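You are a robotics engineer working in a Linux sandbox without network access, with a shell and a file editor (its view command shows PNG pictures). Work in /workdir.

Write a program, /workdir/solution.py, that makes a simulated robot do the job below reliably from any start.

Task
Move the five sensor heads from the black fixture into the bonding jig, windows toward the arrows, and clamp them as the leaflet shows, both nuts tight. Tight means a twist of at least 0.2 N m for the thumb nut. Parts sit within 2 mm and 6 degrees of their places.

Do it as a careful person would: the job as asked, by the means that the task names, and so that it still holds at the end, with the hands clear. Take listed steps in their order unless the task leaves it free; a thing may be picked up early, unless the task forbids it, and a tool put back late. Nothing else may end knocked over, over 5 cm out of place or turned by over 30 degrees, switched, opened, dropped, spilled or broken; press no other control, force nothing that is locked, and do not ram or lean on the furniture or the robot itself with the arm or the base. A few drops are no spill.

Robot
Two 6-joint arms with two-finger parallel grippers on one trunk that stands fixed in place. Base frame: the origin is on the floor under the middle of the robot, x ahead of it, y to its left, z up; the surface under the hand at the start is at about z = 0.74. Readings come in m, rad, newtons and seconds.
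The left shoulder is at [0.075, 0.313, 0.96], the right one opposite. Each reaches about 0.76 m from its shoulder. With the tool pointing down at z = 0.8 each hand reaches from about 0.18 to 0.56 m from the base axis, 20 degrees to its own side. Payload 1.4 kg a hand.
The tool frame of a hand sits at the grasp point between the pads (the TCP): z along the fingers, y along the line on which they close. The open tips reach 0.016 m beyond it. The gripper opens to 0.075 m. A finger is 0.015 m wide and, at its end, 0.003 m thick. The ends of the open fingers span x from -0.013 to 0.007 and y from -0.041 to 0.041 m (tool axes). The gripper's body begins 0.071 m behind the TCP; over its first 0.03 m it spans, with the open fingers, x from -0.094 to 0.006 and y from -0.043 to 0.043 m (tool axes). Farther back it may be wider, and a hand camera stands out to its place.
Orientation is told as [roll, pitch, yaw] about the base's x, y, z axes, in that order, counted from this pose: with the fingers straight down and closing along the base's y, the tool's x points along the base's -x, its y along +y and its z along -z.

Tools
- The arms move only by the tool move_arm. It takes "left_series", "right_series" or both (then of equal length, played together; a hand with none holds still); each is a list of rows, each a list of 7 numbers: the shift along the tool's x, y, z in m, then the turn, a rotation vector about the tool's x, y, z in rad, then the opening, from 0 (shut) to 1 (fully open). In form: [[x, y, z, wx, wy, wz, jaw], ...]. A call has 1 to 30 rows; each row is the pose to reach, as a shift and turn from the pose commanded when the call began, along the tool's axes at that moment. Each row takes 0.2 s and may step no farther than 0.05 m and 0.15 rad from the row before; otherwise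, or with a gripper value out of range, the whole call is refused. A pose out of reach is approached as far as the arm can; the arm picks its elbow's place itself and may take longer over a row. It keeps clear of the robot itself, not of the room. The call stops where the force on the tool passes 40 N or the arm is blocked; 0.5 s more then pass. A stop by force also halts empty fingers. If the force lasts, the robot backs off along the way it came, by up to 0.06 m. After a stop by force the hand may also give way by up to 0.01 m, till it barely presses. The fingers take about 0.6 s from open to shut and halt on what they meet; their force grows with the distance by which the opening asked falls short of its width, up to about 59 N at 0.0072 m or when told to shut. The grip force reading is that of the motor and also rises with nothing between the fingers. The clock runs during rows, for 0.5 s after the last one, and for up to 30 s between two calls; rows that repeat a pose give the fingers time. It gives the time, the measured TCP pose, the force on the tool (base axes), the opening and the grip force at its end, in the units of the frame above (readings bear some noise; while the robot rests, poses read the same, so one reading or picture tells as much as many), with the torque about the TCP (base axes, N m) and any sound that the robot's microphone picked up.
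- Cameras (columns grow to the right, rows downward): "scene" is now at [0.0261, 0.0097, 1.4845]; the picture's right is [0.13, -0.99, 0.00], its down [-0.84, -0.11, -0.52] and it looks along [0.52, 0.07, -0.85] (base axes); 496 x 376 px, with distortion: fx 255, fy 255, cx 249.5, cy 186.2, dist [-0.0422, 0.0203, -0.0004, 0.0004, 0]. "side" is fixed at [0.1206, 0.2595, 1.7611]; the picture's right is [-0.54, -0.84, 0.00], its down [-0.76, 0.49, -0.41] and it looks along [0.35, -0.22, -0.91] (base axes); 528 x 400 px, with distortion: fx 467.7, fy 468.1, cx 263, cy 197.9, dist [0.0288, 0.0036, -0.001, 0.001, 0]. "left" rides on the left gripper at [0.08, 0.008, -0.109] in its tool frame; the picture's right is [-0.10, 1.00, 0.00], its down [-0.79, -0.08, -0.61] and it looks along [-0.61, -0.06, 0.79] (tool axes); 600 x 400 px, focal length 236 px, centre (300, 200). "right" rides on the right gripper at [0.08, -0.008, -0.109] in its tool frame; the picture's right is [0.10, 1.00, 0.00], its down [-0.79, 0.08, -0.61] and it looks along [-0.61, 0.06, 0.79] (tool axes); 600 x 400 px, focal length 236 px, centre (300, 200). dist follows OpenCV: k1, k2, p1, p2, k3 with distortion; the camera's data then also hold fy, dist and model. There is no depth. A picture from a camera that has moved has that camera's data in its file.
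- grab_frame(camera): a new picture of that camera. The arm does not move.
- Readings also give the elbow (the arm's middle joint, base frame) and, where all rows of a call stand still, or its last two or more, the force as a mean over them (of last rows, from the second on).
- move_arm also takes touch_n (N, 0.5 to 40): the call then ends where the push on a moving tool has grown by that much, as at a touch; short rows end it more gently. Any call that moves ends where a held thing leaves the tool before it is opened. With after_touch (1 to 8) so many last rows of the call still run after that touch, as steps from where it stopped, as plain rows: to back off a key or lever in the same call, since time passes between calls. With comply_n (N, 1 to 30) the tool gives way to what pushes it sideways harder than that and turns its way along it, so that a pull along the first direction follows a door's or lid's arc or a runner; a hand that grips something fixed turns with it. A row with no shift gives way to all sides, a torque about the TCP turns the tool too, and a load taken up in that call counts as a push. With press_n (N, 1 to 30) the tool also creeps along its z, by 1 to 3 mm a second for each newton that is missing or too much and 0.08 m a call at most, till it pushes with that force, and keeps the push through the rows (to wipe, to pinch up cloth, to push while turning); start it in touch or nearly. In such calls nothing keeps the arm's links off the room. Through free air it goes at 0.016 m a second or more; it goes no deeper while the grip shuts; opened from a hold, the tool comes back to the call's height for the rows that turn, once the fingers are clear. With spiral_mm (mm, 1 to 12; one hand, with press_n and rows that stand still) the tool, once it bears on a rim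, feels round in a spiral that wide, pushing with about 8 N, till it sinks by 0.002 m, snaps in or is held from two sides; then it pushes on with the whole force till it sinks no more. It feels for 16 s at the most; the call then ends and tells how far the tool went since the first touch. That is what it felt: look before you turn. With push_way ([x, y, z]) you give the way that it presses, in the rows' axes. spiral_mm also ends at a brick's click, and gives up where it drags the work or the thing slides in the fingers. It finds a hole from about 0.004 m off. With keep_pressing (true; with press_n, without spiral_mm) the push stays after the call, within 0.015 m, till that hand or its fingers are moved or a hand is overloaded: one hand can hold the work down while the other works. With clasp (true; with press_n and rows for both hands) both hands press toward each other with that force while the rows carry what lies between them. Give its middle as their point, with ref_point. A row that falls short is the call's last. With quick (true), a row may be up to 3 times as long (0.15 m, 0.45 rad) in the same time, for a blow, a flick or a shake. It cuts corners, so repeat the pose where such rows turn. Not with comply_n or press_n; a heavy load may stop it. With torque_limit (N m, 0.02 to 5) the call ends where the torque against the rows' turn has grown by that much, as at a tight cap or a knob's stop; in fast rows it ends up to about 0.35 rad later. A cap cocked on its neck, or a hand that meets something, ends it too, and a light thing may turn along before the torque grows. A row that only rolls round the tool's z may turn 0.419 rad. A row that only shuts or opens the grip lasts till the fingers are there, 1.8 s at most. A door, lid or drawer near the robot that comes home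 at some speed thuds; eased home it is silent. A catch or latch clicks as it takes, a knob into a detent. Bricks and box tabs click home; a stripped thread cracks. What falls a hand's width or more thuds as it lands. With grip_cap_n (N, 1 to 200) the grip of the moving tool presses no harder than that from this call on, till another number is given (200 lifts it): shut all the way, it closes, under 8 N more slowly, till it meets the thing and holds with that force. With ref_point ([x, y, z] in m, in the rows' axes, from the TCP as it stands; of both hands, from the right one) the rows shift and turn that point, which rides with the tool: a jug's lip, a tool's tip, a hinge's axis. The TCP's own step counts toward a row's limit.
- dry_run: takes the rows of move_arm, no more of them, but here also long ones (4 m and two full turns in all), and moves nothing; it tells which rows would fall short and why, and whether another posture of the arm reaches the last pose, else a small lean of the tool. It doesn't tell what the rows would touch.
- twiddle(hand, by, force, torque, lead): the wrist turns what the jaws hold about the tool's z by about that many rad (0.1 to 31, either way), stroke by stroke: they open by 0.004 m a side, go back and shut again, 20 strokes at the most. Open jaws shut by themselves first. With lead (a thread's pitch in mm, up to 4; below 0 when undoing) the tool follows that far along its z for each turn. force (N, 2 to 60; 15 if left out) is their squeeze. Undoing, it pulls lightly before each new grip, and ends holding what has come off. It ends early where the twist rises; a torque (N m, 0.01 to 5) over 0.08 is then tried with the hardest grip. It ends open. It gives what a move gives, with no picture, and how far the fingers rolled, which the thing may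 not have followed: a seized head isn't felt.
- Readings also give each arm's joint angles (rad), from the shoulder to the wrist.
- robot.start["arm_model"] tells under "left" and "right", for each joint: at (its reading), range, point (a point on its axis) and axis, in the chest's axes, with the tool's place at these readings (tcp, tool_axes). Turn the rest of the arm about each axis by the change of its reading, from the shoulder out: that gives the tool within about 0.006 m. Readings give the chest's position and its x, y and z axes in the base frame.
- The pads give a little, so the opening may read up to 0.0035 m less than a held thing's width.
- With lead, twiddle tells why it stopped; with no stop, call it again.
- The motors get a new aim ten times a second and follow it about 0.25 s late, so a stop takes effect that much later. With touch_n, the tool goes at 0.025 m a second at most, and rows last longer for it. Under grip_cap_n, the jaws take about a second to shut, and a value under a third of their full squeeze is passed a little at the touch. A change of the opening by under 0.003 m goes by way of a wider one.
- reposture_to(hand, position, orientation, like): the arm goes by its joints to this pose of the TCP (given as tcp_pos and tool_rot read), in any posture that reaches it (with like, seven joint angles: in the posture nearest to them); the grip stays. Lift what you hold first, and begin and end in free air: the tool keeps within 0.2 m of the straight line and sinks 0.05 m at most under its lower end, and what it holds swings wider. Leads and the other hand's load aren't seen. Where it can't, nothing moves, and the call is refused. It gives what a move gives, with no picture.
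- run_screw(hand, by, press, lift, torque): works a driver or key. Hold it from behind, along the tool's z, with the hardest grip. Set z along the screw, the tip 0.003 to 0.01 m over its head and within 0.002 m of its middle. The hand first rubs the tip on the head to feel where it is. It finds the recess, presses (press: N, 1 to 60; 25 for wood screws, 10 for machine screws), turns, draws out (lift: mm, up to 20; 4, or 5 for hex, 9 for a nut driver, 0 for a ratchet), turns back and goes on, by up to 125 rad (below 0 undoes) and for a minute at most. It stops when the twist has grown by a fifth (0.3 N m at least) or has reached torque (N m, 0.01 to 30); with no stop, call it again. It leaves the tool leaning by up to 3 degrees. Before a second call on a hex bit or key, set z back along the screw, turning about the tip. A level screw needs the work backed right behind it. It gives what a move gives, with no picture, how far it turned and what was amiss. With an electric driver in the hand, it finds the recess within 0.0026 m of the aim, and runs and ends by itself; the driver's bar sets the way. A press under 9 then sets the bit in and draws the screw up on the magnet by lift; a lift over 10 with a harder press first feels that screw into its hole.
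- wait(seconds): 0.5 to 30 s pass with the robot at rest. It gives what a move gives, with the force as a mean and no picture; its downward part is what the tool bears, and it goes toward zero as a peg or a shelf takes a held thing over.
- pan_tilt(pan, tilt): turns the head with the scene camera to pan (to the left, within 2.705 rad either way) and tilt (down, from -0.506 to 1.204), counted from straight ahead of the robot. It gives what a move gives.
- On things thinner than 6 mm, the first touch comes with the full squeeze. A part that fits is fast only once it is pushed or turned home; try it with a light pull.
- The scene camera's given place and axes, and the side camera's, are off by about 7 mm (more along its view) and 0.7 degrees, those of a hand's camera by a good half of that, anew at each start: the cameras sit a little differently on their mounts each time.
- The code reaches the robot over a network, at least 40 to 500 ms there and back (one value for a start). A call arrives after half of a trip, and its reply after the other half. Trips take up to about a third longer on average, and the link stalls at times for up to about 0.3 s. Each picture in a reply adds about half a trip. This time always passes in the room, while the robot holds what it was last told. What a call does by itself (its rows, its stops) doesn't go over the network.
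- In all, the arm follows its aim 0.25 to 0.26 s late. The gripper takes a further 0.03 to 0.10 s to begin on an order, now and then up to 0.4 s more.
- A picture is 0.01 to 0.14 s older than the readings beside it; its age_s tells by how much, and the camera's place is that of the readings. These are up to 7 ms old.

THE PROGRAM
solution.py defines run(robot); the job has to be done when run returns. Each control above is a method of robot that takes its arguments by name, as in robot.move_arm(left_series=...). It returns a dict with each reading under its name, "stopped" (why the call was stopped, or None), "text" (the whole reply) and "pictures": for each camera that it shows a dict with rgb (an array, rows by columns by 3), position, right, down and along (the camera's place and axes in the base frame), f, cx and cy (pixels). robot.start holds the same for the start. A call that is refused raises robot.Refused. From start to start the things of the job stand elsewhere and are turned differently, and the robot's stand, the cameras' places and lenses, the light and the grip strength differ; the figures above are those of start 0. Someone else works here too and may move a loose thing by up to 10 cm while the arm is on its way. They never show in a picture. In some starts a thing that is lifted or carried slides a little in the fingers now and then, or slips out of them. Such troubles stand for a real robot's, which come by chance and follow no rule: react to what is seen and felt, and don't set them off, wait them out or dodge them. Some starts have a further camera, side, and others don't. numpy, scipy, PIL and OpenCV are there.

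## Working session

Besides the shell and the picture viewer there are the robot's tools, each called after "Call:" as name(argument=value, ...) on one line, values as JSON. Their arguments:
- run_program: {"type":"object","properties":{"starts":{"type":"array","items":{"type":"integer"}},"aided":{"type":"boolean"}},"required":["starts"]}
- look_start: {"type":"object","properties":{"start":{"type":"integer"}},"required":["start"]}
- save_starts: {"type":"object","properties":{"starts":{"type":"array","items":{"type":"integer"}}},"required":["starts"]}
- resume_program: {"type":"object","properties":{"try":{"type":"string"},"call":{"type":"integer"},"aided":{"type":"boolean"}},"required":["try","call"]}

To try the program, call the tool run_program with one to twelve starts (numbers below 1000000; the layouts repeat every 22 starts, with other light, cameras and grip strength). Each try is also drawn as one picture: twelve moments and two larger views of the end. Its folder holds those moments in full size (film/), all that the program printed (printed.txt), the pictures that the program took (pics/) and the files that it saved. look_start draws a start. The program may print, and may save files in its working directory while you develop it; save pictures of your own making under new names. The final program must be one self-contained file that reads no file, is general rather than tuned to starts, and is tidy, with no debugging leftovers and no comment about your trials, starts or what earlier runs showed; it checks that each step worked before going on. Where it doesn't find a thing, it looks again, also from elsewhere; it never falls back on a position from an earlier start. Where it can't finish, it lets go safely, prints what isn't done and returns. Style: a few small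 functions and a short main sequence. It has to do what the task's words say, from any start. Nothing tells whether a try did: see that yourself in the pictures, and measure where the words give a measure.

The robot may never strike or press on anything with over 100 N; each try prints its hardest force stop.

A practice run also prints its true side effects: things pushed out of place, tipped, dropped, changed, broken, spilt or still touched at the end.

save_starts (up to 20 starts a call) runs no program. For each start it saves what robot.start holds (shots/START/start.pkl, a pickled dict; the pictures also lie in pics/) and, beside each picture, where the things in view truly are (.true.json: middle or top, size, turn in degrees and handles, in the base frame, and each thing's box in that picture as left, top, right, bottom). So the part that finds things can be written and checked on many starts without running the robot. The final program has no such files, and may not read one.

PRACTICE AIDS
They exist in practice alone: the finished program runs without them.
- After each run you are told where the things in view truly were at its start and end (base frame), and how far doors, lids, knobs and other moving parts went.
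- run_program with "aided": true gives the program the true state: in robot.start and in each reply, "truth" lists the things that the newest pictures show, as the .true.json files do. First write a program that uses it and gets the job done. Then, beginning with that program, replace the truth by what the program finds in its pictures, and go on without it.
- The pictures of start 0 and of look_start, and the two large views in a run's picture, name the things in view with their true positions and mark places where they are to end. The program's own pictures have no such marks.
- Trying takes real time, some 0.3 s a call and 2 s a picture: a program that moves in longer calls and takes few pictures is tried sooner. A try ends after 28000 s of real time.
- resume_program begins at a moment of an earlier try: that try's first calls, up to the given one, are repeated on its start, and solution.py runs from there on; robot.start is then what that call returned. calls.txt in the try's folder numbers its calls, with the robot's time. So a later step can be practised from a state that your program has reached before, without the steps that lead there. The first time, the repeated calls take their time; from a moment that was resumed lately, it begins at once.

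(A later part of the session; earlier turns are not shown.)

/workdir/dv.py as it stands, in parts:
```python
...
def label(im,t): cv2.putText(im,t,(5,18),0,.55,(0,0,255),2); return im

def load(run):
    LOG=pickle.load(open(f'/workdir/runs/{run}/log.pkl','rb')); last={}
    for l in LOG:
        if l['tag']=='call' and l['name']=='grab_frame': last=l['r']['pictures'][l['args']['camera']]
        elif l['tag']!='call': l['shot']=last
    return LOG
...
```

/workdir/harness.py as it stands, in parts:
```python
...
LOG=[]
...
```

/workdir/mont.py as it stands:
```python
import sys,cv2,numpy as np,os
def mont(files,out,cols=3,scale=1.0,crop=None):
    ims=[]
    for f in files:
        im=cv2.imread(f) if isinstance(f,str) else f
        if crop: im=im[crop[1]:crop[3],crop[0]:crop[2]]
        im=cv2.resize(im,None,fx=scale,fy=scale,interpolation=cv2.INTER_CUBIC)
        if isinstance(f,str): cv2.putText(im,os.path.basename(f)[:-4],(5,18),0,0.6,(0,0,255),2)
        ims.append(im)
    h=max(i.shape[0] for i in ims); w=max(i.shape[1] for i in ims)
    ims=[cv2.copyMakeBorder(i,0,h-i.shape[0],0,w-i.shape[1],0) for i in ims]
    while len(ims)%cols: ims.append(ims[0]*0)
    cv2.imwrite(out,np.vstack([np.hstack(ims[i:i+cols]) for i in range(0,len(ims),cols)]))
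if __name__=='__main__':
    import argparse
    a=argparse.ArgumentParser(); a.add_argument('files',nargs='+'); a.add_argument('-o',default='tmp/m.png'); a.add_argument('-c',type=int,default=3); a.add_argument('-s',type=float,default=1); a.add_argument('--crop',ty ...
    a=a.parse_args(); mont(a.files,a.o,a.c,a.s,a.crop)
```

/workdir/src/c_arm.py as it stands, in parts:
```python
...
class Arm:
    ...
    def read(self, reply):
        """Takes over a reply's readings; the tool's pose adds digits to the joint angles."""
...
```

Call:
run_program(starts=[22,23,24,25,26,27,28,29,30,31,32], aided=true)

```text
start 22: the program ran to its end; ended at 100 s after 50 calls; force stops 0; side effects: none; picture: runs/013_start22/film.png
truly, at the start (base frame, m): sensor head middle [0.52, 0.363, 0.779], turned -90.0 degrees; pressure pad middle [0.369, -0.23, 0.745], turned -71.0 degrees; sensor head middle [0.52, 0.324, 0.779], turned -90.0 degrees; pressure pad middle [0.394, -0.082, 0.745], turned 91.0 degrees; sensor head middle [0.52, 0.285, 0.779], turned -90.0 degrees; pressure pad middle [0.405, 0.021, 0.745], turned -106.0 degrees; sensor head middle [0.52, 0.246, 0.779], turned -90.0 degrees; pressure pad middle [0.658, -0.19, 0.745], turned 4.0 degrees; sensor head middle [0.52, 0.207, 0.779], turned -90.0 degrees; pressure pad middle [0.402, -0.14, 0.745], turned -145.0 degrees; clamp bar middle [0.625, 0.263, 0.745], turned 75.0 degrees; thumb nut middle [0.638, 0.033, 0.747], turned 29.0 degrees; thumb nut middle [0.406, -0.027, 0.747], turned -137.0 degrees; kitting tray middle [0.505, -0.305, 0.744], turned -90.0 degrees
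truly, at the end (base frame, m): sensor head middle [0.52, 0.363, 0.779], turned -90.0 degrees; pressure pad middle [0.369, -0.23, 0.745], turned -71.0 degrees; sensor head middle [0.52, 0.324, 0.779], turned -90.0 degrees; pressure pad middle [0.394, -0.082, 0.745], turned 91.0 degrees; sensor head middle [0.52, 0.285, 0.779], turned -90.0 degrees; pressure pad middle [0.405, 0.021, 0.745], turned -106.0 degrees; sensor head middle [0.52, 0.246, 0.779], turned -90.0 degrees; pressure pad middle [0.658, -0.19, 0.745], turned 4.0 degrees; sensor head middle [0.52, 0.207, 0.779], turned -90.0 degrees; pressure pad middle [0.402, -0.14, 0.745], turned -145.0 degrees; clamp bar middle [0.625, 0.263, 0.745], turned 75.0 degrees; thumb nut middle [0.638, 0.033, 0.747], turned 29.0 degrees; thumb nut middle [0.406, -0.027, 0.747], turned -137.0 degrees; kitting tray middle [0.505, -0.305, 0.744], turned -90.0 degrees
[6, 6]

start 23: the program ran to its end; ended at 92 s after 52 calls; force stops 0; side effects: none; picture: runs/013_start23/film.png
truly, at the start (base frame, m): sensor head middle [0.57, 0.363, 0.779], turned -90.0 degrees; pressure pad middle [0.44, 0.002, 0.745], turned -19.0 degrees; sensor head middle [0.57, 0.324, 0.779], turned -90.0 degrees; pressure pad middle [0.704, -0.029, 0.745], turned -81.0 degrees; sensor head middle [0.57, 0.285, 0.779], turned -90.0 degrees; pressure pad middle [0.461, -0.247, 0.745], turned 63.0 degrees; sensor head middle [0.57, 0.246, 0.779], turned -90.0 degrees; pressure pad middle [0.545, -0.223, 0.749], turned 83.0 degrees; sensor head middle [0.57, 0.207, 0.779], turned -90.0 degrees; pressure pad middle [0.56, -0.366, 0.749], turned -46.0 degrees; clamp bar middle [0.648, 0.038, 0.745], turned -85.0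 degrees; thumb nut middle [0.661, -0.126, 0.747], turned 128.0 degrees; thumb nut middle [0.384, -0.114, 0.747], turned -159.0 degrees; kitting tray middle [0.575, -0.321, 0.744], turned -92.0 degrees
truly, at the end (base frame, m): sensor head middle [0.57, 0.363, 0.779], turned -90.0 degrees; pressure pad middle [0.44, 0.002, 0.745], turned -19.0 degrees; sensor head middle [0.57, 0.324, 0.779], turned -90.0 degrees; pressure pad middle [0.704, -0.029, 0.745], turned -81.0 degrees; sensor head middle [0.57, 0.285, 0.779], turned -90.0 degrees; pressure pad middle [0.461, -0.247, 0.745], turned 63.0 degrees; sensor head middle [0.57, 0.246, 0.779], turned -90.0 degrees; pressure pad middle [0.545, -0.223, 0.749], turned 83.0 degrees; sensor head middle [0.57, 0.207, 0.779], turned -90.0 degrees; pressure pad middle [0.56, -0.366, 0.749], turned -46.0 degrees; clamp bar middle [0.648, 0.038, 0.745], turned -85.0 degrees; thumb nut middle [0.661, -0.126, 0.747], turned 128.0 degrees; thumb nut middle [0.384, -0.114, 0.747], turned -159.0 degrees
[6, 6]

start 24: the program ran to its end; ended at 124 s after 52 calls; force stops 0; side effects: none; picture: runs/013_start24/film.png
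truly, at the start (base frame, m): sensor head middle [0.52, 0.463, 0.779], turned -90.0 degrees; pressure pad middle [0.265, -0.097, 0.745], turned 159.0 degrees; sensor head middle [0.52, 0.424, 0.779], turned -90.0 degrees; pressure pad middle [0.62, 0.082, 0.745], turned -101.0 degrees; sensor head middle [0.52, 0.385, 0.779], turned -90.0 degrees; pressure pad middle [0.583, -0.045, 0.745], turned 147.0 degrees; sensor head middle [0.52, 0.346, 0.779], turned -90.0 degrees; pressure pad middle [0.635, -0.007, 0.745], turned 130.0 degrees; sensor head middle [0.52, 0.307, 0.779], turned -90.0 degrees; pressure pad middle [0.312, -0.001, 0.745], turned -102.0 degrees; clamp bar middle [0.364, 0.323, 0.745], turned -92.0 degrees; thumb nut middle [0.673, -0.181, 0.747], turned -60.0 degrees; thumb nut middle [0.34, 0.086, 0.747], turned 134.0 degrees; kitting tray middle [0.505, -0.205, 0.744], turned -90.0 degrees
truly, at the end (base frame, m): sensor head middle [0.52, 0.463, 0.779], turned -90.0 degrees; pressure pad middle [0.265, -0.097, 0.745], turned 159.0 degrees; sensor head middle [0.52, 0.424, 0.779], turned -90.0 degrees; pressure pad middle [0.62, 0.082, 0.745], turned -101.0 degrees; sensor head middle [0.52, 0.385, 0.779], turned -90.0 degrees; pressure pad middle [0.583, -0.045, 0.745], turned 147.0 degrees; sensor head middle [0.52, 0.346, 0.779], turned -90.0 degrees; pressure pad middle [0.635, -0.007, 0.745], turned 130.0 degrees; sensor head middle [0.52, 0.307, 0.779], turned -90.0 degrees; pressure pad middle [0.312, -0.001, 0.745], turned -102.0 degrees; clamp bar middle [0.364, 0.323, 0.745], turned -92.0 degrees; thumb nut middle [0.673, -0.181, 0.747], turned -60.0 degrees; thumb nut middle [0.34, 0.086, 0.747], turned 134.0 degrees
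[6, 6]

start 25: the program ran to its end; ended at 106 s after 53 calls; force stops 0; side effects: none; picture: runs/013_start25/film.png
truly, at the start (base frame, m): sensor head middle [0.52, 0.363, 0.779], turned -90.0 degrees; pressure pad middle [0.376, -0.002, 0.745], turned 119.0 degrees; sensor head middle [0.52, 0.324, 0.779], turned -90.0 degrees; pressure pad middle [0.686, -0.162, 0.745], turned -143.0 degrees; sensor head middle [0.52, 0.285, 0.779], turned -90.0 degrees; pressure pad middle [0.319, -0.207, 0.745], turned 70.0 degrees; sensor head middle [0.52, 0.246, 0.779], turned -90.0 degrees; pressure pad middle [0.644, -0.191, 0.745], turned -83.0 degrees; sensor head middle [0.529, 0.174, 0.757], turned -177.0 degrees; pressure pad middle [0.348, -0.116, 0.745], turned 149.0 degrees; clamp bar middle [0.593, -0.035, 0.745], turned -83.0 degrees; thumb nut middle [0.452, -0.261, 0.751], turned 59.0 degrees; thumb nut middle [0.526, -0.462, 0.747], turned -22.0 degrees; kitting tray middle [0.505, -0.305, 0.744], turned -90.0 degrees; leaflet middle [0.734, 0.103, 0.873], turned -91.0 degrees
truly, at the end (base frame, m): sensor head middle [0.52, 0.363, 0.779], turned -90.0 degrees; pressure pad middle [0.376, -0.002, 0.745], turned 119.0 degrees; sensor head middle [0.52, 0.324, 0.779], turned -90.0 degrees; pressure pad middle [0.686, -0.162, 0.745], turned -143.0 degrees; sensor head middle [0.52, 0.285, 0.779], turned -90.0 degrees; pressure pad middle [0.319, -0.207, 0.745], turned 70.0 degrees; sensor head middle [0.52, 0.246, 0.779], turned -90.0 degrees; pressure pad middle [0.644, -0.191, 0.745], turned -83.0 degrees; sensor head middle [0.529, 0.174, 0.757], turned -177.0 degrees; pressure pad middle [0.348, -0.116, 0.745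], turned 149.0 degrees; clamp bar middle [0.593, -0.035, 0.745], turned -83.0 degrees; thumb nut middle [0.452, -0.261, 0.751], turned 59.0 degrees; thumb nut middle [0.526, -0.462, 0.747], turned -22.0 degrees
[6, 6]

start 26: the program ran to its end; ended at 109 s after 52 calls; force stops 0; side effects: none; picture: runs/013_start26/film.png
truly, at the start (base frame, m): sensor head middle [0.52, 0.513, 0.779], turned -90.0 degrees; pressure pad middle [0.694, -0.198, 0.745], turned -131.0 degrees; sensor head middle [0.52, 0.474, 0.779], turned -90.0 degrees; pressure pad middle [0.403, 0.237, 0.745], turned 153.0 degrees; sensor head middle [0.52, 0.435, 0.779], turned -90.0 degrees; pressure pad middle [0.485, -0.132, 0.749], turned -157.0 degrees; sensor head middle [0.52, 0.396, 0.779], turned -90.0 degrees; pressure pad middle [0.462, -0.097, 0.749], turned -75.0 degrees; sensor head middle [0.52, 0.357, 0.779], turned -90.0 degrees; pressure pad middle [0.423, -0.06, 0.749], turned -151.0 degrees; clamp bar middle [0.579, 0.062, 0.745], turned -91.0 degrees; thumb nut middle [0.411, -0.013, 0.751], turned 110.0 degrees; thumb nut middle [0.355, -0.04, 0.751], turned 137.0 degrees; kitting tray middle [0.387, -0.073, 0.744], turned -57.0 degrees
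truly, at the end (base frame, m): sensor head middle [0.52, 0.513, 0.779], turned -90.0 degrees; pressure pad middle [0.694, -0.198, 0.745], turned -131.0 degrees; sensor head middle [0.52, 0.474, 0.779], turned -90.0 degrees; pressure pad middle [0.403, 0.237, 0.745], turned 153.0 degrees; sensor head middle [0.52, 0.435, 0.779], turned -90.0 degrees; pressure pad middle [0.485, -0.132, 0.749], turned -157.0 degrees; sensor head middle [0.52, 0.396, 0.779], turned -90.0 degrees; pressure pad middle [0.462, -0.097, 0.749], turned -75.0 degrees; sensor head middle [0.52, 0.357, 0.779], turned -90.0 degrees; pressure pad middle [0.423, -0.06, 0.749], turned -151.0 degrees; clamp bar middle [0.579, 0.062, 0.745], turned -91.0 degrees; thumb nut middle [0.411, -0.013, 0.751], turned 110.0 degrees; thumb nut middle [0.355, -0.04, 0.751], turned 137.0 degrees
[6, 6]

start 27: the program ran to its end; ended at 111 s after 53 calls; force stops 0; side effects: none; picture: runs/013_start27/film.png
truly, at the start (base frame, m): sensor head middle [0.52, 0.413, 0.779], turned -90.0 degrees; pressure pad middle [0.59, -0.432, 0.745], turned 108.0 degrees; sensor head middle [0.52, 0.374, 0.779], turned -90.0 degrees; pressure pad middle [0.404, 0.148, 0.745], turned 165.0 degrees; sensor head middle [0.52, 0.335, 0.779], turned -90.0 degrees; pressure pad middle [0.276, -0.274, 0.745], turned -132.0 degrees; sensor head middle [0.52, 0.296, 0.779], turned -90.0 degrees; pressure pad middle [0.385, -0.034, 0.745], turned -1.0 degrees; sensor head middle [0.52, 0.257, 0.779], turned -90.0 degrees; pressure pad middle [0.357, -0.348, 0.745], turned 132.0 degrees; clamp bar middle [0.623, 0.184, 0.745], turned -64.0 degrees; thumb nut middle [0.636, -0.109, 0.747], turned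 93.0 degrees; thumb nut middle [0.564, -0.213, 0.751], turned -51.0 degrees; kitting tray middle [0.505, -0.255, 0.744], turned -90.0 degrees
truly, at the end (base frame, m): sensor head middle [0.52, 0.413, 0.779], turned -90.0 degrees; pressure pad middle [0.59, -0.432, 0.745], turned 108.0 degrees; sensor head middle [0.52, 0.374, 0.779], turned -90.0 degrees; pressure pad middle [0.404, 0.148, 0.745], turned 165.0 degrees; sensor head middle [0.52, 0.335, 0.779], turned -90.0 degrees; pressure pad middle [0.276, -0.274, 0.745], turned -132.0 degrees; sensor head middle [0.52, 0.296, 0.779], turned -90.0 degrees; pressure pad middle [0.385, -0.034, 0.745], turned -1.0 degrees; sensor head middle [0.52, 0.257, 0.779], turned -90.0 degrees; pressure pad middle [0.357, -0.348, 0.745], turned 132.0 degrees; clamp bar middle [0.623, 0.184, 0.745], turned -64.0 degrees; thumb nut middle [0.636, -0.109, 0.747], turned 93.0 degrees; thumb nut middle [0.564, -0.213, 0.751], turned -51.0 degrees
[6, 6]

start 28: the program ran to its end; ended at 105 s after 52 calls; force stops 0; side effects: none; picture: runs/013_start28/film.png
truly, at the start (base frame, m): sensor head middle [0.52, 0.413, 0.779], turned -90.0 degrees; pressure pad middle [0.396, -0.339, 0.745], turned -30.0 degrees; sensor head middle [0.52, 0.374, 0.779], turned -90.0 degrees; pressure pad middle [0.61, -0.173, 0.749], turned 152.0 degrees; sensor head middle [0.52, 0.335, 0.779], turned -90.0 degrees; pressure pad middle [0.47, -0.326, 0.749], turned -136.0 degrees; sensor head middle [0.52, 0.296, 0.779], turned -90.0 degrees; pressure pad middle [0.391, 0.021, 0.745], turned -77.0 degrees; sensor head middle [0.52, 0.257, 0.779], turned -90.0 degrees; pressure pad middle [0.397, -0.46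, 0.745], turned -18.0 degrees; clamp bar middle [0.675, 0.332, 0.745], turned 29.0 degrees; thumb nut middle [0.621, -0.035, 0.747], turned 123.0 degrees; thumb nut middle [0.298, -0.077, 0.747], turned -16.0 degrees; kitting tray middle [0.523, -0.25, 0.744], turned -112.0 degrees
truly, at the end (base frame, m): sensor head middle [0.52, 0.413, 0.779], turned -90.0 degrees; pressure pad middle [0.396, -0.339, 0.745], turned -30.0 degrees; sensor head middle [0.52, 0.374, 0.779], turned -90.0 degrees; pressure pad middle [0.61, -0.173, 0.749], turned 152.0 degrees; sensor head middle [0.52, 0.335, 0.779], turned -90.0 degrees; pressure pad middle [0.47, -0.326, 0.749], turned -136.0 degrees; sensor head middle [0.52, 0.296, 0.779], turned -90.0 degrees; pressure pad middle [0.415, 0.076, 0.745], turned -80.0 degrees; sensor head middle [0.52, 0.257, 0.779], turned -90.0 degrees; pressure pad middle [0.397, -0.46, 0.745], turned -18.0 degrees; clamp bar middle [0.675, 0.332, 0.745], turned 29.0 degrees; thumb nut middle [0.621, -0.035, 0.747], turned 123.0 degrees; thumb nut middle [0.298, -0.077, 0.747], turned -16.0 degrees
[6, 6]

start 29: the program ran to its end; ended at 115 s after 53 calls; force stops 0; side effects: none; picture: runs/013_start29/film.png
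truly, at the start (base frame, m): sensor head middle [0.52, 0.313, 0.779], turned -90.0 degrees; pressure pad middle [0.434, -0.109, 0.745], turned 44.0 degrees; sensor head middle [0.52, 0.274, 0.779], turned -90.0 degrees; pressure pad middle [0.617, -0.183, 0.745], turned -133.0 degrees; sensor head middle [0.52, 0.235, 0.779], turned -90.0 degrees; pressure pad middle [0.382, -0.075, 0.745], turned 116.0 degrees; sensor head middle [0.52, 0.196, 0.779], turned -90.0 degrees; pressure pad middle [0.289, -0.415, 0.745], turned 41.0 degrees; sensor head middle [0.52, 0.157, 0.779], turned -90.0 degrees; pressure pad middle [0.599, -0.258, 0.745], turned 25.0 degrees; clamp bar middle [0.336, -0.134, 0.745], turned -89.0 degrees; thumb nut middle [0.645, -0.127, 0.747], turned -20.0 degrees; thumb nut middle [0.459, -0.303, 0.751], turned -61.0 degrees; kitting tray middle [0.505, -0.355, 0.744], turned -90.0 degrees
truly, at the end (base frame, m): sensor head middle [0.52, 0.313, 0.779], turned -90.0 degrees; pressure pad middle [0.434, -0.109, 0.745], turned 44.0 degrees; sensor head middle [0.52, 0.274, 0.779], turned -90.0 degrees; pressure pad middle [0.617, -0.183, 0.745], turned -133.0 degrees; sensor head middle [0.52, 0.235, 0.779], turned -90.0 degrees; pressure pad middle [0.382, -0.075, 0.745], turned 116.0 degrees; sensor head middle [0.52, 0.196, 0.779], turned -90.0 degrees; pressure pad middle [0.289, -0.415, 0.745], turned 41.0 degrees; sensor head middle [0.52, 0.157, 0.779], turned -90.0 degrees; pressure pad middle [0.599, -0.258, 0.745], turned 25.0 degrees; clamp bar middle [0.336, -0.134, 0.745], turned -89.0 degrees; thumb nut middle [0.645, -0.127, 0.747], turned -20.0 degrees; thumb nut middle [0.459, -0.303, 0.751], turned -61.0 degrees;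 kitting tray middle [0.505, -0.355, 0.744], turned -90.0 degrees
[6, 6]

start 30: the program ran to its end; ended at 102 s after 52 calls; force stops 0; side effects: none; picture: runs/013_start30/film.png
truly, at the start (base frame, m): sensor head middle [0.57, 0.363, 0.779], turned -90.0 degrees; pressure pad middle [0.454, 0.044, 0.745], turned 177.0 degrees; sensor head middle [0.57, 0.324, 0.779], turned -90.0 degrees; pressure pad middle [0.45, -0.073, 0.745], turned 167.0 degrees; sensor head middle [0.57, 0.285, 0.779], turned -90.0 degrees; pressure pad middle [0.707, -0.119, 0.745], turned 0.0 degrees; sensor head middle [0.57, 0.246, 0.779], turned -90.0 degrees; pressure pad middle [0.374, -0.404, 0.745], turned 7.0 degrees; sensor head middle [0.57, 0.207, 0.779], turned -90.0 degrees; pressure pad middle [0.388, -0.151, 0.745], turned 178.0 degrees; clamp bar middle [0.632, 0.134, 0.745], turned -93.0 degrees; thumb nut middle [0.506, -0.301, 0.751], turned 40.0 degrees; thumb nut middle [0.711, -0.217, 0.747], turned -129.0 degrees; kitting tray middle [0.554, -0.278, 0.744], turned -93.0 degrees
truly, at the end (base frame, m): sensor head middle [0.57, 0.363, 0.779], turned -90.0 degrees; pressure pad middle [0.454, 0.044, 0.745], turned 177.0 degrees; sensor head middle [0.57, 0.324, 0.779], turned -90.0 degrees; pressure pad middle [0.45, -0.073, 0.745], turned 167.0 degrees; sensor head middle [0.57, 0.285, 0.779], turned -90.0 degrees; pressure pad middle [0.707, -0.119, 0.745], turned 0.0 degrees; sensor head middle [0.57, 0.246, 0.779], turned -90.0 degrees; pressure pad middle [0.374, -0.404, 0.745], turned 7.0 degrees; sensor head middle [0.57, 0.207, 0.779], turned -90.0 degrees; pressure pad middle [0.388, -0.151, 0.745], turned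 178.0 degrees; clamp bar middle [0.632, 0.134, 0.745], turned -93.0 degrees; thumb nut middle [0.506, -0.301, 0.751], turned 40.0 degrees; thumb nut middle [0.711, -0.217, 0.747], turned -129.0 degrees
[6, 6]

start 31: the program ran to its end; ended at 111 s after 52 calls; force stops 0; side effects: none; picture: runs/013_start31/film.png
truly, at the start (base frame, m): sensor head middle [0.52, 0.413, 0.779], turned -90.0 degrees; pressure pad middle [0.597, 0.031, 0.745], turned 116.0 degrees; sensor head middle [0.52, 0.374, 0.779], turned -90.0 degrees; pressure pad middle [0.317, -0.273, 0.745], turned 116.0 degrees; sensor head middle [0.52, 0.335, 0.779], turned -90.0 degrees; pressure pad middle [0.619, -0.059, 0.745], turned 92.0 degrees; sensor head middle [0.52, 0.296, 0.779], turned -90.0 degrees; pressure pad middle [0.496, -0.206, 0.749], turned -166.0 degrees; sensor head middle [0.52, 0.257, 0.779], turned -90.0 degrees; pressure pad middle [0.575, -0.356, 0.749], turned -158.0 degrees; clamp bar middle [0.382, 0.133, 0.745], turned 85.0 degrees; thumb nut middle [0.527, -0.425, 0.749], turned 71.0 degrees; thumb nut middle [0.512, -0.254, 0.751], turned 34.0 degrees; kitting tray middle [0.517, -0.292, 0.744], turned -84.0 degrees
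truly, at the end (base frame, m): sensor head middle [0.52, 0.413, 0.779], turned -90.0 degrees; pressure pad middle [0.597, 0.031, 0.745], turned 116.0 degrees; sensor head middle [0.52, 0.374, 0.779], turned -90.0 degrees; pressure pad middle [0.317, -0.273, 0.745], turned 116.0 degrees; sensor head middle [0.52, 0.335, 0.779], turned -90.0 degrees; pressure pad middle [0.619, -0.059, 0.745], turned 92.0 degrees; sensor head middle [0.52, 0.296, 0.779], turned -90.0 degrees; pressure pad middle [0.496, -0.206, 0.749], turned -166.0 degrees; sensor head middle [0.52, 0.257, 0.779], turned -90.0 degrees; pressure pad middle [0.575, -0.356, 0.749], turned -158.0 degrees; clamp bar middle [0.382, 0.133, 0.745], turned 85.0 degrees; thumb nut middle [0.527, -0.425, 0.749], turned 71.0 degrees; thumb nut middle [0.512, -0.254, 0.751], turned 34.0 degrees
[6, 6]

start 32: the program ran to its end; ended at 103 s after 51 calls; force stops 0; side effects: none; picture: runs/013_start32/film.png
truly, at the start (base frame, m): sensor head middle [0.52, 0.313, 0.779], turned -90.0 degrees; pressure pad middle [0.388, -0.442, 0.745], turned -102.0 degrees; sensor head middle [0.52, 0.274, 0.779], turned -90.0 degrees; pressure pad middle [0.457, -0.304, 0.749], turned -56.0 degrees; sensor head middle [0.52, 0.235, 0.779], turned -90.0 degrees; pressure pad middle [0.531, -0.216, 0.745], turned 85.0 degrees; sensor head middle [0.52, 0.196, 0.779], turned -90.0 degrees; pressure pad middle [0.262, -0.16, 0.745], turned 116.0 degrees; sensor head middle [0.52, 0.157, 0.779], turned -90.0 degrees; pressure pad middle [0.64, -0.211, 0.745], turned 33.0 degrees; clamp bar middle [0.581, -0.063, 0.745], turned -97.0 degrees; thumb nut middle [0.397, -0.14, 0.747], turned 179.0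 degrees; thumb nut middle [0.382, 0.014, 0.747], turned -57.0 degrees; kitting tray middle [0.506, -0.374, 0.744], turned -91.0 degrees
truly, at the end (base frame, m): sensor head middle [0.52, 0.313, 0.779], turned -90.0 degrees; pressure pad middle [0.388, -0.442, 0.745], turned -102.0 degrees; sensor head middle [0.52, 0.274, 0.779], turned -90.0 degrees; pressure pad middle [0.457, -0.304, 0.749], turned -56.0 degrees; sensor head middle [0.52, 0.235, 0.779], turned -90.0 degrees; pressure pad middle [0.531, -0.216, 0.745], turned 85.0 degrees; sensor head middle [0.52, 0.196, 0.779], turned -90.0 degrees; pressure pad middle [0.262, -0.16, 0.745], turned 116.0 degrees; sensor head middle [0.52, 0.157, 0.779], turned -90.0 degrees; pressure pad middle [0.64, -0.211, 0.745], turned 33.0 degrees; clamp bar middle [0.581, -0.063, 0.745], turned -97.0 degrees; thumb nut middle [0.397, -0.14, 0.747], turned 179.0 degrees; thumb nut middle [0.382, 0.014, 0.747], turned -57.0 degrees; kitting tray middle [0.506, -0.374, 0.744], turned -91.0 degrees
[6, 6]
```

Call:
run_program(starts=[33,34,35,36,37,38,39,40,41,42,43], aided=true)

```text
start 33: the program ran to its end; ended at 114 s after 52 calls; force stops 0; side effects: none; picture: runs/014_start33/film.png
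truly, at the start (base frame, m): sensor head middle [0.52, 0.413, 0.779], turned -90.0 degrees; pressure pad middle [0.385, 0.046, 0.745], turned 173.0 degrees; sensor head middle [0.52, 0.374, 0.779], turned -90.0 degrees; pressure pad middle [0.585, -0.031, 0.745], turned -141.0 degrees; sensor head middle [0.52, 0.335, 0.779], turned -90.0 degrees; pressure pad middle [0.404, -0.396, 0.745], turned 17.0 degrees; sensor head middle [0.52, 0.296, 0.779], turned -90.0 degrees; pressure pad middle [0.315, -0.064, 0.745], turned 102.0 degrees; sensor head middle [0.52, 0.257, 0.779], turned -90.0 degrees; pressure pad middle [0.659, -0.17, 0.745], turned -106.0 degrees; clamp bar middle [0.641, -0.011, 0.745], turned -84.0 degrees; thumb nut middle [0.537, -0.352, 0.751], turned 158.0 degrees; thumb nut middle [0.526, -0.409, 0.747], turned 161.0 degrees; kitting tray middle [0.505, -0.255, 0.744], turned -90.0 degrees
truly, at the end (base frame, m): sensor head middle [0.52, 0.413, 0.779], turned -90.0 degrees; pressure pad middle [0.385, 0.046, 0.745], turned 173.0 degrees; sensor head middle [0.52, 0.374, 0.779], turned -90.0 degrees; pressure pad middle [0.585, -0.031, 0.745], turned -141.0 degrees; sensor head middle [0.52, 0.335, 0.779], turned -90.0 degrees; pressure pad middle [0.404, -0.396, 0.745], turned 17.0 degrees; sensor head middle [0.52, 0.296, 0.779], turned -90.0 degrees; pressure pad middle [0.315, -0.064, 0.745], turned 102.0 degrees; sensor head middle [0.52, 0.257, 0.779], turned -90.0 degrees; pressure pad middle [0.659, -0.17, 0.745], turned -106.0 degrees; clamp bar middle [0.641, -0.011, 0.745], turned -84.0 degrees; thumb nut middle [0.537, -0.352, 0.751], turned 158.0 degrees; thumb nut middle [0.526, -0.409, 0.747], turned 161.0 degrees
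[6, 6]

start 34: the program ran to its end; ended at 104 s after 51 calls; force stops 0; side effects: none; picture: runs/014_start34/film.png
truly, at the start (base frame, m): sensor head middle [0.52, 0.413, 0.779], turned -90.0 degrees; pressure pad middle [0.361, 0.028, 0.745], turned 15.0 degrees; sensor head middle [0.52, 0.374, 0.779], turned -90.0 degrees; pressure pad middle [0.582, -0.062, 0.745], turned -137.0 degrees; sensor head middle [0.52, 0.335, 0.779], turned -90.0 degrees; pressure pad middle [0.575, -0.346, 0.749], turned -150.0 degrees; sensor head middle [0.52, 0.296, 0.779], turned -90.0 degrees; pressure pad middle [0.673, -0.153, 0.745], turned -138.0 degrees; sensor head middle [0.52, 0.257, 0.779], turned -90.0 degrees; pressure pad middle [0.365, -0.083, 0.745], turned 21.0 degrees; clamp bar middle [0.631, 0.018, 0.745], turned -87.0 degrees; thumb nut middle [0.304, -0.155, 0.747], turned 136.0 degrees; thumb nut middle [0.463, -0.437, 0.747], turned -81.0 degrees; kitting tray middle [0.526, -0.263, 0.744], turned -90.0 degrees
truly, at the end (base frame, m): sensor head middle [0.52, 0.413, 0.779], turned -90.0 degrees; pressure pad middle [0.361, 0.028, 0.745], turned 15.0 degrees; sensor head middle [0.52, 0.374, 0.779], turned -90.0 degrees; pressure pad middle [0.582, -0.062, 0.745], turned -137.0 degrees; sensor head middle [0.52, 0.335, 0.779], turned -90.0 degrees; pressure pad middle [0.575, -0.346, 0.749], turned -150.0 degrees; sensor head middle [0.52, 0.296, 0.779], turned -90.0 degrees; pressure pad middle [0.673, -0.153, 0.745], turned -138.0 degrees; sensor head middle [0.52, 0.257, 0.779], turned -90.0 degrees; pressure pad middle [0.365, -0.083, 0.745], turned 21.0 degrees; clamp bar middle [0.631, 0.018, 0.745],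 turned -87.0 degrees; thumb nut middle [0.304, -0.155, 0.747], turned 136.0 degrees; thumb nut middle [0.463, -0.437, 0.747], turned -81.0 degrees
[6, 6]

start 35: the program ran to its end; ended at 94 s after 52 calls; force stops 0; side effects: none; picture: runs/014_start35/film.png
truly, at the start (base frame, m): sensor head middle [0.52, 0.463, 0.779], turned -90.0 degrees; pressure pad middle [0.356, 0.081, 0.745], turned -117.0 degrees; sensor head middle [0.52, 0.424, 0.779], turned -90.0 degrees; pressure pad middle [0.638, -0.152, 0.745], turned -143.0 degrees; sensor head middle [0.52, 0.385, 0.779], turned -90.0 degrees; pressure pad middle [0.608, -0.014, 0.745], turned 9.0 degrees; sensor head middle [0.52, 0.346, 0.779], turned -90.0 degrees; pressure pad middle [0.339, 0.002, 0.745], turned 39.0 degrees; sensor head middle [0.52, 0.307, 0.779], turned -90.0 degrees; pressure pad middle [0.628, -0.075, 0.745], turned 124.0 degrees; clamp bar middle [0.617, 0.212, 0.745], turned 69.0 degrees; thumb nut middle [0.622, 0.066, 0.747], turned 80.0 degrees; thumb nut middle [0.353, -0.165, 0.747], turned 141.0 degrees; kitting tray middle [0.505, -0.205, 0.744], turned -90.0 degrees
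truly, at the end (base frame, m): sensor head middle [0.52, 0.463, 0.779], turned -90.0 degrees; pressure pad middle [0.356, 0.081, 0.745], turned -117.0 degrees; sensor head middle [0.52, 0.424, 0.779], turned -90.0 degrees; pressure pad middle [0.638, -0.152, 0.745], turned -143.0 degrees; sensor head middle [0.52, 0.385, 0.779], turned -90.0 degrees; pressure pad middle [0.608, -0.014, 0.745], turned 9.0 degrees; sensor head middle [0.52, 0.346, 0.779], turned -90.0 degrees; pressure pad middle [0.339, 0.002, 0.745], turned 39.0 degrees; sensor head middle [0.52, 0.307, 0.779], turned -90.0 degrees; pressure pad middle [0.628, -0.075, 0.745], turned 124.0 degrees; clamp bar middle [0.617, 0.212, 0.745], turned 69.0 degrees; thumb nut middle [0.622, 0.066, 0.747], turned 80.0 degrees; thumb nut middle [0.353, -0.165, 0.747], turned 141.0 degrees
[6, 6]

start 36: the program ran to its end; ended at 118 s after 52 calls; force stops 0; side effects: none; picture: runs/014_start36/film.png
truly, at the start (base frame, m): sensor head middle [0.52, 0.413, 0.779], turned -90.0 degrees; pressure pad middle [0.527, -0.187, 0.749], turned -62.0 degrees; sensor head middle [0.52, 0.374, 0.779], turned -90.0 degrees; pressure pad middle [0.506, -0.352, 0.749], turned -15.0 degrees; sensor head middle [0.52, 0.335, 0.779], turned -90.0 degrees; pressure pad middle [0.368, -0.022, 0.745], turned 137.0 degrees; sensor head middle [0.52, 0.296, 0.779], turned -90.0 degrees; pressure pad middle [0.602, -0.439, 0.745], turned 164.0 degrees; sensor head middle [0.52, 0.257, 0.779], turned -90.0 degrees; pressure pad middle [0.35, -0.32, 0.745], turned 9.0 degrees; clamp bar middle [0.641, 0.107, 0.745], turned -80.0 degrees; thumb nut middle [0.369, 0.1, 0.747], turned 119.0 degrees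; thumb nut middle [0.61, -0.077, 0.747], turned -38.0 degrees; kitting tray middle [0.505, -0.255, 0.744], turned -90.0 degrees
truly, at the end (base frame, m): sensor head middle [0.52, 0.413, 0.779], turned -90.0 degrees; pressure pad middle [0.527, -0.187, 0.749], turned -62.0 degrees; sensor head middle [0.52, 0.374, 0.779], turned -90.0 degrees; pressure pad middle [0.506, -0.352, 0.749], turned -15.0 degrees; sensor head middle [0.52, 0.335, 0.779], turned -90.0 degrees; pressure pad middle [0.368, -0.022, 0.745], turned 137.0 degrees; sensor head middle [0.52, 0.296, 0.779], turned -90.0 degrees; pressure pad middle [0.602, -0.439, 0.745], turned 164.0 degrees; sensor head middle [0.52, 0.257, 0.779], turned -90.0 degrees; pressure pad middle [0.35, -0.32, 0.745], turned 9.0 degrees; clamp bar middle [0.641, 0.107, 0.745], turned -80.0 degrees; thumb nut middle [0.369, 0.1, 0.747], turned 119.0 degrees; thumb nut middle [0.61, -0.077, 0.747], turned -38.0 degrees
[6, 6]

start 37: the program ran to its end; ended at 129 s after 59 calls; force stops 3, the hardest at 43 N; side effects: none; picture: runs/014_start37/film.png
truly, at the start (base frame, m): sensor head middle [0.57, 0.413, 0.779], turned -90.0 degrees; pressure pad middle [0.44, -0.444, 0.745], turned 139.0 degrees; sensor head middle [0.57, 0.374, 0.779], turned -90.0 degrees; pressure pad middle [0.549, -0.364, 0.749], turned 7.0 degrees; sensor head middle [0.57, 0.335, 0.779], turned -90.0 degrees; pressure pad middle [0.416, -0.26, 0.745], turned 54.0 degrees; sensor head middle [0.57, 0.296, 0.779], turned -90.0 degrees; pressure pad middle [0.402, -0.117, 0.745], turned 119.0 degrees; sensor head middle [0.57, 0.257, 0.779], turned -90.0 degrees; pressure pad middle [0.413, -0.01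, 0.745], turned -166.0 degrees; clamp bar middle [0.428, 0.233, 0.745], turned 55.0 degrees; thumb nut middle [0.658, 0.014, 0.747], turned 16.0 degrees; thumb nut middle [0.707, -0.264, 0.747], turned 114.0 degrees; kitting tray middle [0.555, -0.255, 0.744], turned -90.0 degrees
truly, at the end (base frame, m): sensor head middle [0.57, 0.413, 0.779], turned -90.0 degrees; pressure pad middle [0.44, -0.444, 0.745], turned 139.0 degrees; sensor head middle [0.57, 0.374, 0.779], turned -90.0 degrees; pressure pad middle [0.549, -0.364, 0.749], turned 7.0 degrees; sensor head middle [0.57, 0.335, 0.779], turned -90.0 degrees; pressure pad middle [0.416, -0.26, 0.745], turned 54.0 degrees; sensor head middle [0.57, 0.296, 0.779], turned -90.0 degrees; pressure pad middle [0.409, -0.126, 0.745], turned 121.0 degrees; sensor head middle [0.57, 0.257, 0.779], turned -90.0 degrees; pressure pad middle [0.413, -0.012, 0.745], turned -171.0 degrees; clamp bar middle [0.428, 0.233, 0.745], turned 55.0 degrees; thumb nut middle [0.658, 0.014, 0.747], turned 16.0 degrees; thumb nut middle [0.707, -0.264, 0.747], turned 114.0 degrees; kitting tray middle [0.555, -0.255, 0.744], turned -90.0 degrees
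STOP 18 move_arm stopped in row 4 (right hand): the force on the tool passed its limit at 40 N (the readings are from after the stop); the commanded pose is now the measured one
STOP 19 move_arm stopped in row 3 (right hand): the force on the tool passed its limit at 40 N (the readings are from after the stop); the commanded pose is now the measured one
STOP 36 move_arm stopped in row 4 (right hand): the force on the tool passed its limit at 43 N (the readings are from after the stop); the commanded pose is now the measured one
[5, 6]

start 38: the program ran to its end; ended at 114 s after 52 calls; force stops 0; side effects: none; picture: runs/014_start38/film.png
truly, at the start (base frame, m): sensor head middle [0.52, 0.363, 0.779], turned -90.0 degrees; pressure pad middle [0.429, -0.362, 0.745], turned -23.0 degrees; sensor head middle [0.52, 0.324, 0.779], turned -90.0 degrees; pressure pad middle [0.588, -0.156, 0.745], turned -95.0 degrees; sensor head middle [0.52, 0.285, 0.779], turned -90.0 degrees; pressure pad middle [0.455, -0.305, 0.745], turned 12.0 degrees; sensor head middle [0.52, 0.246, 0.779], turned -90.0 degrees; pressure pad middle [0.664, -0.013, 0.745], turned 111.0 degrees; sensor head middle [0.52, 0.207, 0.779], turned -90.0 degrees; pressure pad middle [0.4, -0.141, 0.745], turned -90.0 degrees; clamp bar middle [0.302, 0.088, 0.745], turned 76.0 degrees; thumb nut middle [0.357, -0.079, 0.747], turned 24.0 degrees; thumb nut middle [0.574, -0.257, 0.751], turned 125.0 degrees
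truly, at the end (base frame, m): sensor head middle [0.52, 0.363, 0.779], turned -90.0 degrees; pressure pad middle [0.429, -0.362, 0.745], turned -23.0 degrees; sensor head middle [0.52, 0.324, 0.779], turned -90.0 degrees; pressure pad middle [0.588, -0.156, 0.745], turned -95.0 degrees; sensor head middle [0.52, 0.285, 0.779], turned -90.0 degrees; pressure pad middle [0.455, -0.305, 0.745], turned 12.0 degrees; sensor head middle [0.52, 0.246, 0.779], turned -90.0 degrees; pressure pad middle [0.664, -0.013, 0.745], turned 111.0 degrees; sensor head middle [0.52, 0.207, 0.779], turned -90.0 degrees; pressure pad middle [0.4, -0.141, 0.745], turned -90.0 degrees; clamp bar middle [0.302, 0.088, 0.745], turned 76.0 degrees; thumb nut middle [0.357, -0.079, 0.747], turned 24.0 degrees; thumb nut middle [0.574, -0.257, 0.751], turned 125.0 degrees
[6, 6]

start 39: the program ran to its end; ended at 102 s after 51 calls; force stops 0; side effects: none; picture: runs/014_start39/film.png
truly, at the start (base frame, m): sensor head middle [0.52, 0.413, 0.779], turned -90.0 degrees; pressure pad middle [0.372, 0.107, 0.745], turned -169.0 degrees; sensor head middle [0.52, 0.374, 0.779], turned -90.0 degrees; pressure pad middle [0.661, -0.153, 0.745], turned 16.0 degrees; sensor head middle [0.52, 0.335, 0.779], turned -90.0 degrees; pressure pad middle [0.343, -0.099, 0.745], turned 165.0 degrees; sensor head middle [0.52, 0.296, 0.779], turned -90.0 degrees; pressure pad middle [0.319, -0.286, 0.745], turned 56.0 degrees; sensor head middle [0.52, 0.257, 0.779], turned -90.0 degrees; pressure pad middle [0.397, -0.052, 0.745], turned -158.0 degrees; clamp bar middle [0.61, 0.142, 0.745], turned -97.0 degrees; thumb nut middle [0.462, -0.28, 0.751], turned -90.0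 degrees; thumb nut middle [0.634, -0.084, 0.747], turned -48.0 degrees; kitting tray middle [0.505, -0.255, 0.744], turned -90.0 degrees
truly, at the end (base frame, m): sensor head middle [0.52, 0.413, 0.779], turned -90.0 degrees; pressure pad middle [0.372, 0.107, 0.745], turned -169.0 degrees; sensor head middle [0.52, 0.374, 0.779], turned -90.0 degrees; pressure pad middle [0.661, -0.153, 0.745], turned 16.0 degrees; sensor head middle [0.52, 0.335, 0.779], turned -90.0 degrees; pressure pad middle [0.343, -0.099, 0.745], turned 165.0 degrees; sensor head middle [0.52, 0.296, 0.779], turned -90.0 degrees; pressure pad middle [0.362, -0.198, 0.745], turned 55.0 degrees; sensor head middle [0.52, 0.257, 0.779], turned -90.0 degrees; pressure pad middle [0.397, -0.052, 0.745], turned -158.0 degrees; clamp bar middle [0.61, 0.142, 0.745], turned -97.0 degrees; thumb nut middle [0.462, -0.28, 0.751], turned -90.0 degrees; thumb nut middle [0.634, -0.084, 0.747], turned -48.0 degrees
[6, 6]

start 40: the program ran to its end; ended at 116 s after 52 calls; force stops 0; side effects: none; picture: runs/014_start40/film.png
truly, at the start (base frame, m): sensor head middle [0.52, 0.363, 0.779], turned -90.0 degrees; pressure pad middle [0.365, 0.04, 0.745], turned 176.0 degrees; sensor head middle [0.52, 0.324, 0.779], turned -90.0 degrees; pressure pad middle [0.317, -0.356, 0.745], turned -83.0 degrees; sensor head middle [0.52, 0.285, 0.779], turned -90.0 degrees; pressure pad middle [0.381, -0.093, 0.745], turned -91.0 degrees; sensor head middle [0.52, 0.246, 0.779], turned -90.0 degrees; pressure pad middle [0.543, -0.327, 0.749], turned 49.0 degrees; sensor head middle [0.52, 0.207, 0.779], turned -90.0 degrees; pressure pad middle [0.362, -0.309, 0.745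], turned 152.0 degrees; clamp bar middle [0.633, 0.095, 0.745], turned 77.0 degrees; thumb nut middle [0.654, -0.194, 0.747], turned -31.0 degrees; thumb nut middle [0.394, -0.038, 0.747], turned 74.0 degrees; kitting tray middle [0.525, -0.325, 0.744], turned -88.0 degrees
truly, at the end (base frame, m): sensor head middle [0.52, 0.363, 0.779], turned -90.0 degrees; pressure pad middle [0.365, 0.04, 0.745], turned 176.0 degrees; sensor head middle [0.52, 0.324, 0.779], turned -90.0 degrees; pressure pad middle [0.317, -0.356, 0.745], turned -83.0 degrees; sensor head middle [0.52, 0.285, 0.779], turned -90.0 degrees; pressure pad middle [0.381, -0.093, 0.745], turned -91.0 degrees; sensor head middle [0.52, 0.246, 0.779], turned -90.0 degrees; pressure pad middle [0.543, -0.327, 0.749], turned 49.0 degrees; sensor head middle [0.52, 0.207, 0.779], turned -90.0 degrees; pressure pad middle [0.362, -0.309, 0.745], turned 152.0 degrees; clamp bar middle [0.633, 0.095, 0.745], turned 77.0 degrees; thumb nut middle [0.654, -0.194, 0.747], turned -31.0 degrees; thumb nut middle [0.394, -0.038, 0.747], turned 74.0 degrees
[6, 6]

start 41: the program ran to its end; ended at 109 s after 52 calls; force stops 0; side effects: none; picture: runs/014_start41/film.png
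truly, at the start (base frame, m): sensor head middle [0.52, 0.363, 0.779], turned -90.0 degrees; pressure pad middle [0.652, -0.391, 0.745], turned -35.0 degrees; sensor head middle [0.52, 0.324, 0.779], turned -90.0 degrees; pressure pad middle [0.396, -0.319, 0.745], turned 177.0 degrees; sensor head middle [0.52, 0.285, 0.779], turned -90.0 degrees; pressure pad middle [0.411, 0.049, 0.745], turned 45.0 degrees; sensor head middle [0.52, 0.246, 0.779], turned -90.0 degrees; pressure pad middle [0.354, -0.023, 0.745], turned -36.0 degrees; sensor head middle [0.52, 0.207, 0.779], turned -90.0 degrees; pressure pad middle [0.49, -0.337, 0.749], turned -122.0 degrees; clamp bar middle [0.639, -0.109, 0.745], turned 87.0 degrees; thumb nut middle [0.313, -0.221, 0.747], turned -15.0 degrees; thumb nut middle [0.292, -0.282, 0.747], turned -18.0 degrees; kitting tray middle [0.505, -0.305, 0.744], turned -90.0 degrees
truly, at the end (base frame, m): sensor head middle [0.52, 0.363, 0.779], turned -90.0 degrees; pressure pad middle [0.652, -0.391, 0.745], turned -35.0 degrees; sensor head middle [0.52, 0.324, 0.779], turned -90.0 degrees; pressure pad middle [0.396, -0.319, 0.745], turned 177.0 degrees; sensor head middle [0.52, 0.285, 0.779], turned -90.0 degrees; pressure pad middle [0.411, 0.049, 0.745], turned 45.0 degrees; sensor head middle [0.52, 0.246, 0.779], turned -90.0 degrees; pressure pad middle [0.354, -0.023, 0.745], turned -36.0 degrees; sensor head middle [0.52, 0.207, 0.779], turned -90.0 degrees; pressure pad middle [0.49, -0.337, 0.749], turned -122.0 degrees; clamp bar middle [0.639, -0.109, 0.745], turned 87.0 degrees; thumb nut middle [0.313, -0.221, 0.747], turned -15.0 degrees; thumb nut middle [0.292, -0.282, 0.747], turned -18.0 degrees; kitting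 tray middle [0.505, -0.305, 0.744], turned -90.0 degrees
[6, 6]

start 42: the program ran to its end; ended at 101 s after 52 calls; force stops 0; side effects: none; picture: runs/014_start42/film.png
truly, at the start (base frame, m): sensor head middle [0.52, 0.413, 0.779], turned -90.0 degrees; pressure pad middle [0.415, -0.031, 0.745], turned -151.0 degrees; sensor head middle [0.52, 0.374, 0.779], turned -90.0 degrees; pressure pad middle [0.586, -0.106, 0.745], turned -14.0 degrees; sensor head middle [0.52, 0.335, 0.779], turned -90.0 degrees; pressure pad middle [0.318, -0.089, 0.745], turned -93.0 degrees; sensor head middle [0.52, 0.296, 0.779], turned -90.0 degrees; pressure pad middle [0.633, -0.151, 0.745], turned 166.0 degrees; sensor head middle [0.52, 0.257, 0.779], turned -90.0 degrees; pressure pad middle [0.538, -0.203, 0.749], turned 64.0 degrees; clamp bar middle [0.61, 0.117, 0.745], turned -81.0 degrees; thumb nut middle [0.524, -0.337, 0.751], turned 24.0 degrees; thumb nut middle [0.299, -0.329, 0.747], turned 78.0 degrees; kitting tray middle [0.505, -0.255, 0.744], turned -90.0 degrees
truly, at the end (base frame, m): sensor head middle [0.52, 0.413, 0.779], turned -90.0 degrees; pressure pad middle [0.415, -0.031, 0.745], turned -151.0 degrees; sensor head middle [0.52, 0.374, 0.779], turned -90.0 degrees; pressure pad middle [0.586, -0.106, 0.745], turned -14.0 degrees; sensor head middle [0.52, 0.335, 0.779], turned -90.0 degrees; pressure pad middle [0.318, -0.089, 0.745], turned -93.0 degrees; sensor head middle [0.52, 0.296, 0.779], turned -90.0 degrees; pressure pad middle [0.633, -0.151, 0.745], turned 166.0 degrees; sensor head middle [0.52, 0.257, 0.779], turned -90.0 degrees; pressure pad middle [0.538, -0.203, 0.749], turned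 64.0 degrees; clamp bar middle [0.61, 0.117, 0.745], turned -81.0 degrees; thumb nut middle [0.524, -0.337, 0.751], turned 24.0 degrees; thumb nut middle [0.299, -0.329, 0.747], turned 78.0 degrees
[6, 6]

start 43: the program ran to its end; ended at 106 s after 52 calls; force stops 0; side effects: none; picture: runs/014_start43/film.png
truly, at the start (base frame, m): sensor head middle [0.52, 0.413, 0.779], turned -90.0 degrees; pressure pad middle [0.39, 0.041, 0.745], turned -79.0 degrees; sensor head middle [0.52, 0.374, 0.779], turned -90.0 degrees; pressure pad middle [0.35, -0.308, 0.745], turned -68.0 degrees; sensor head middle [0.52, 0.335, 0.779], turned -90.0 degrees; pressure pad middle [0.504, -0.251, 0.749], turned -156.0 degrees; sensor head middle [0.52, 0.296, 0.779], turned -90.0 degrees; pressure pad middle [0.407, -0.377, 0.745], turned 51.0 degrees; sensor head middle [0.52, 0.257, 0.779], turned -90.0 degrees; pressure pad middle [0.35, -0.37, 0.745], turned -83.0 degrees; clamp bar middle [0.607, 0.102, 0.745], turned -94.0 degrees; thumb nut middle [0.721, -0.189, 0.747], turned -104.0 degrees; thumb nut middle [0.298, -0.022, 0.747], turned -160.0 degrees; kitting tray middle [0.532, -0.281, 0.744], turned -90.0 degrees
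truly, at the end (base frame, m): sensor head middle [0.52, 0.413, 0.779], turned -90.0 degrees; pressure pad middle [0.39, 0.041, 0.745], turned -79.0 degrees; sensor head middle [0.52, 0.374, 0.779], turned -90.0 degrees; pressure pad middle [0.35, -0.308, 0.745], turned -68.0 degrees; sensor head middle [0.52, 0.335, 0.779], turned -90.0 degrees; pressure pad middle [0.504, -0.251, 0.749], turned -156.0 degrees; sensor head middle [0.52, 0.296, 0.779], turned -90.0 degrees; pressure pad middle [0.407, -0.377, 0.745], turned 51.0 degrees; sensor head middle [0.52, 0.257, 0.779], turned -90.0 degrees; pressure pad middle [0.35, -0.37, 0.745], turned -83.0 degrees; clamp bar middle [0.607, 0.102, 0.745], turned -94.0 degrees; thumb nut middle [0.721, -0.189, 0.747], turned -104.0 degrees; thumb nut middle [0.298, -0.022, 0.747], turned -160.0 degrees
[6, 6]
```

```bash
cd /workdir && cat > tmp/r9.py <<'EOF'
exec(open('dv.py').read())
D={}
for d in sorted(glob.glob('runs/01[34]_start*')):
    s=int(d.split('start')[1]); LOG=load(d[5:])
    sc=[l for l in LOG if l['tag']=='scene'][0]
    D[s]=dict(scene=sc['shot'],jig=sc['jig'],truth=sc['truth'],views=[l for l in LOG if l['tag']=='view'],cal=[l for l in LOG if l['tag']=='cal'],start={k:v for k,v in LOG[0]['r'].items()})
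pickle.dump(D,open('tmp/D.pkl','wb'))
mont([label(cv2.resize(D[s]['scene']['rgb'][30:290,60:440,::-1].copy(),None,fx=1.05,fy=1.05),str(s)) for s in sorted(D)],'tmp/a.png',4)
M=np.array([c['mount'][:3,3]*(1,1 if c['side']=='left' else -1,1) for s in D for c in D[s]['cal']])*1000; print(M.mean(0),M.std(0))
E=np.array([c['errors'] for s in D for c in D[s]['cal']])*1000; print(E.mean(0).round(0)); print(E.std(0).round(0))
EOF
python3 tmp/r9.py
```

```text
[  80.31    7.65 -109.25] [3.42 2.46 3.92]
[ 0.  0.  0.  2.  3.  1.  0.  9. -0.  8. -2.  0. -0.  0.  0.  0. -0. -0.  0.  0.  1.  0. -2.  0.]
[ 1.  2.  4. 39. 25. 30.  0.  7. 12.  4.  2.  0.  0.  0.  0.  4.  4.  5.  9.  3.  1.  2.  1.  7.]
```

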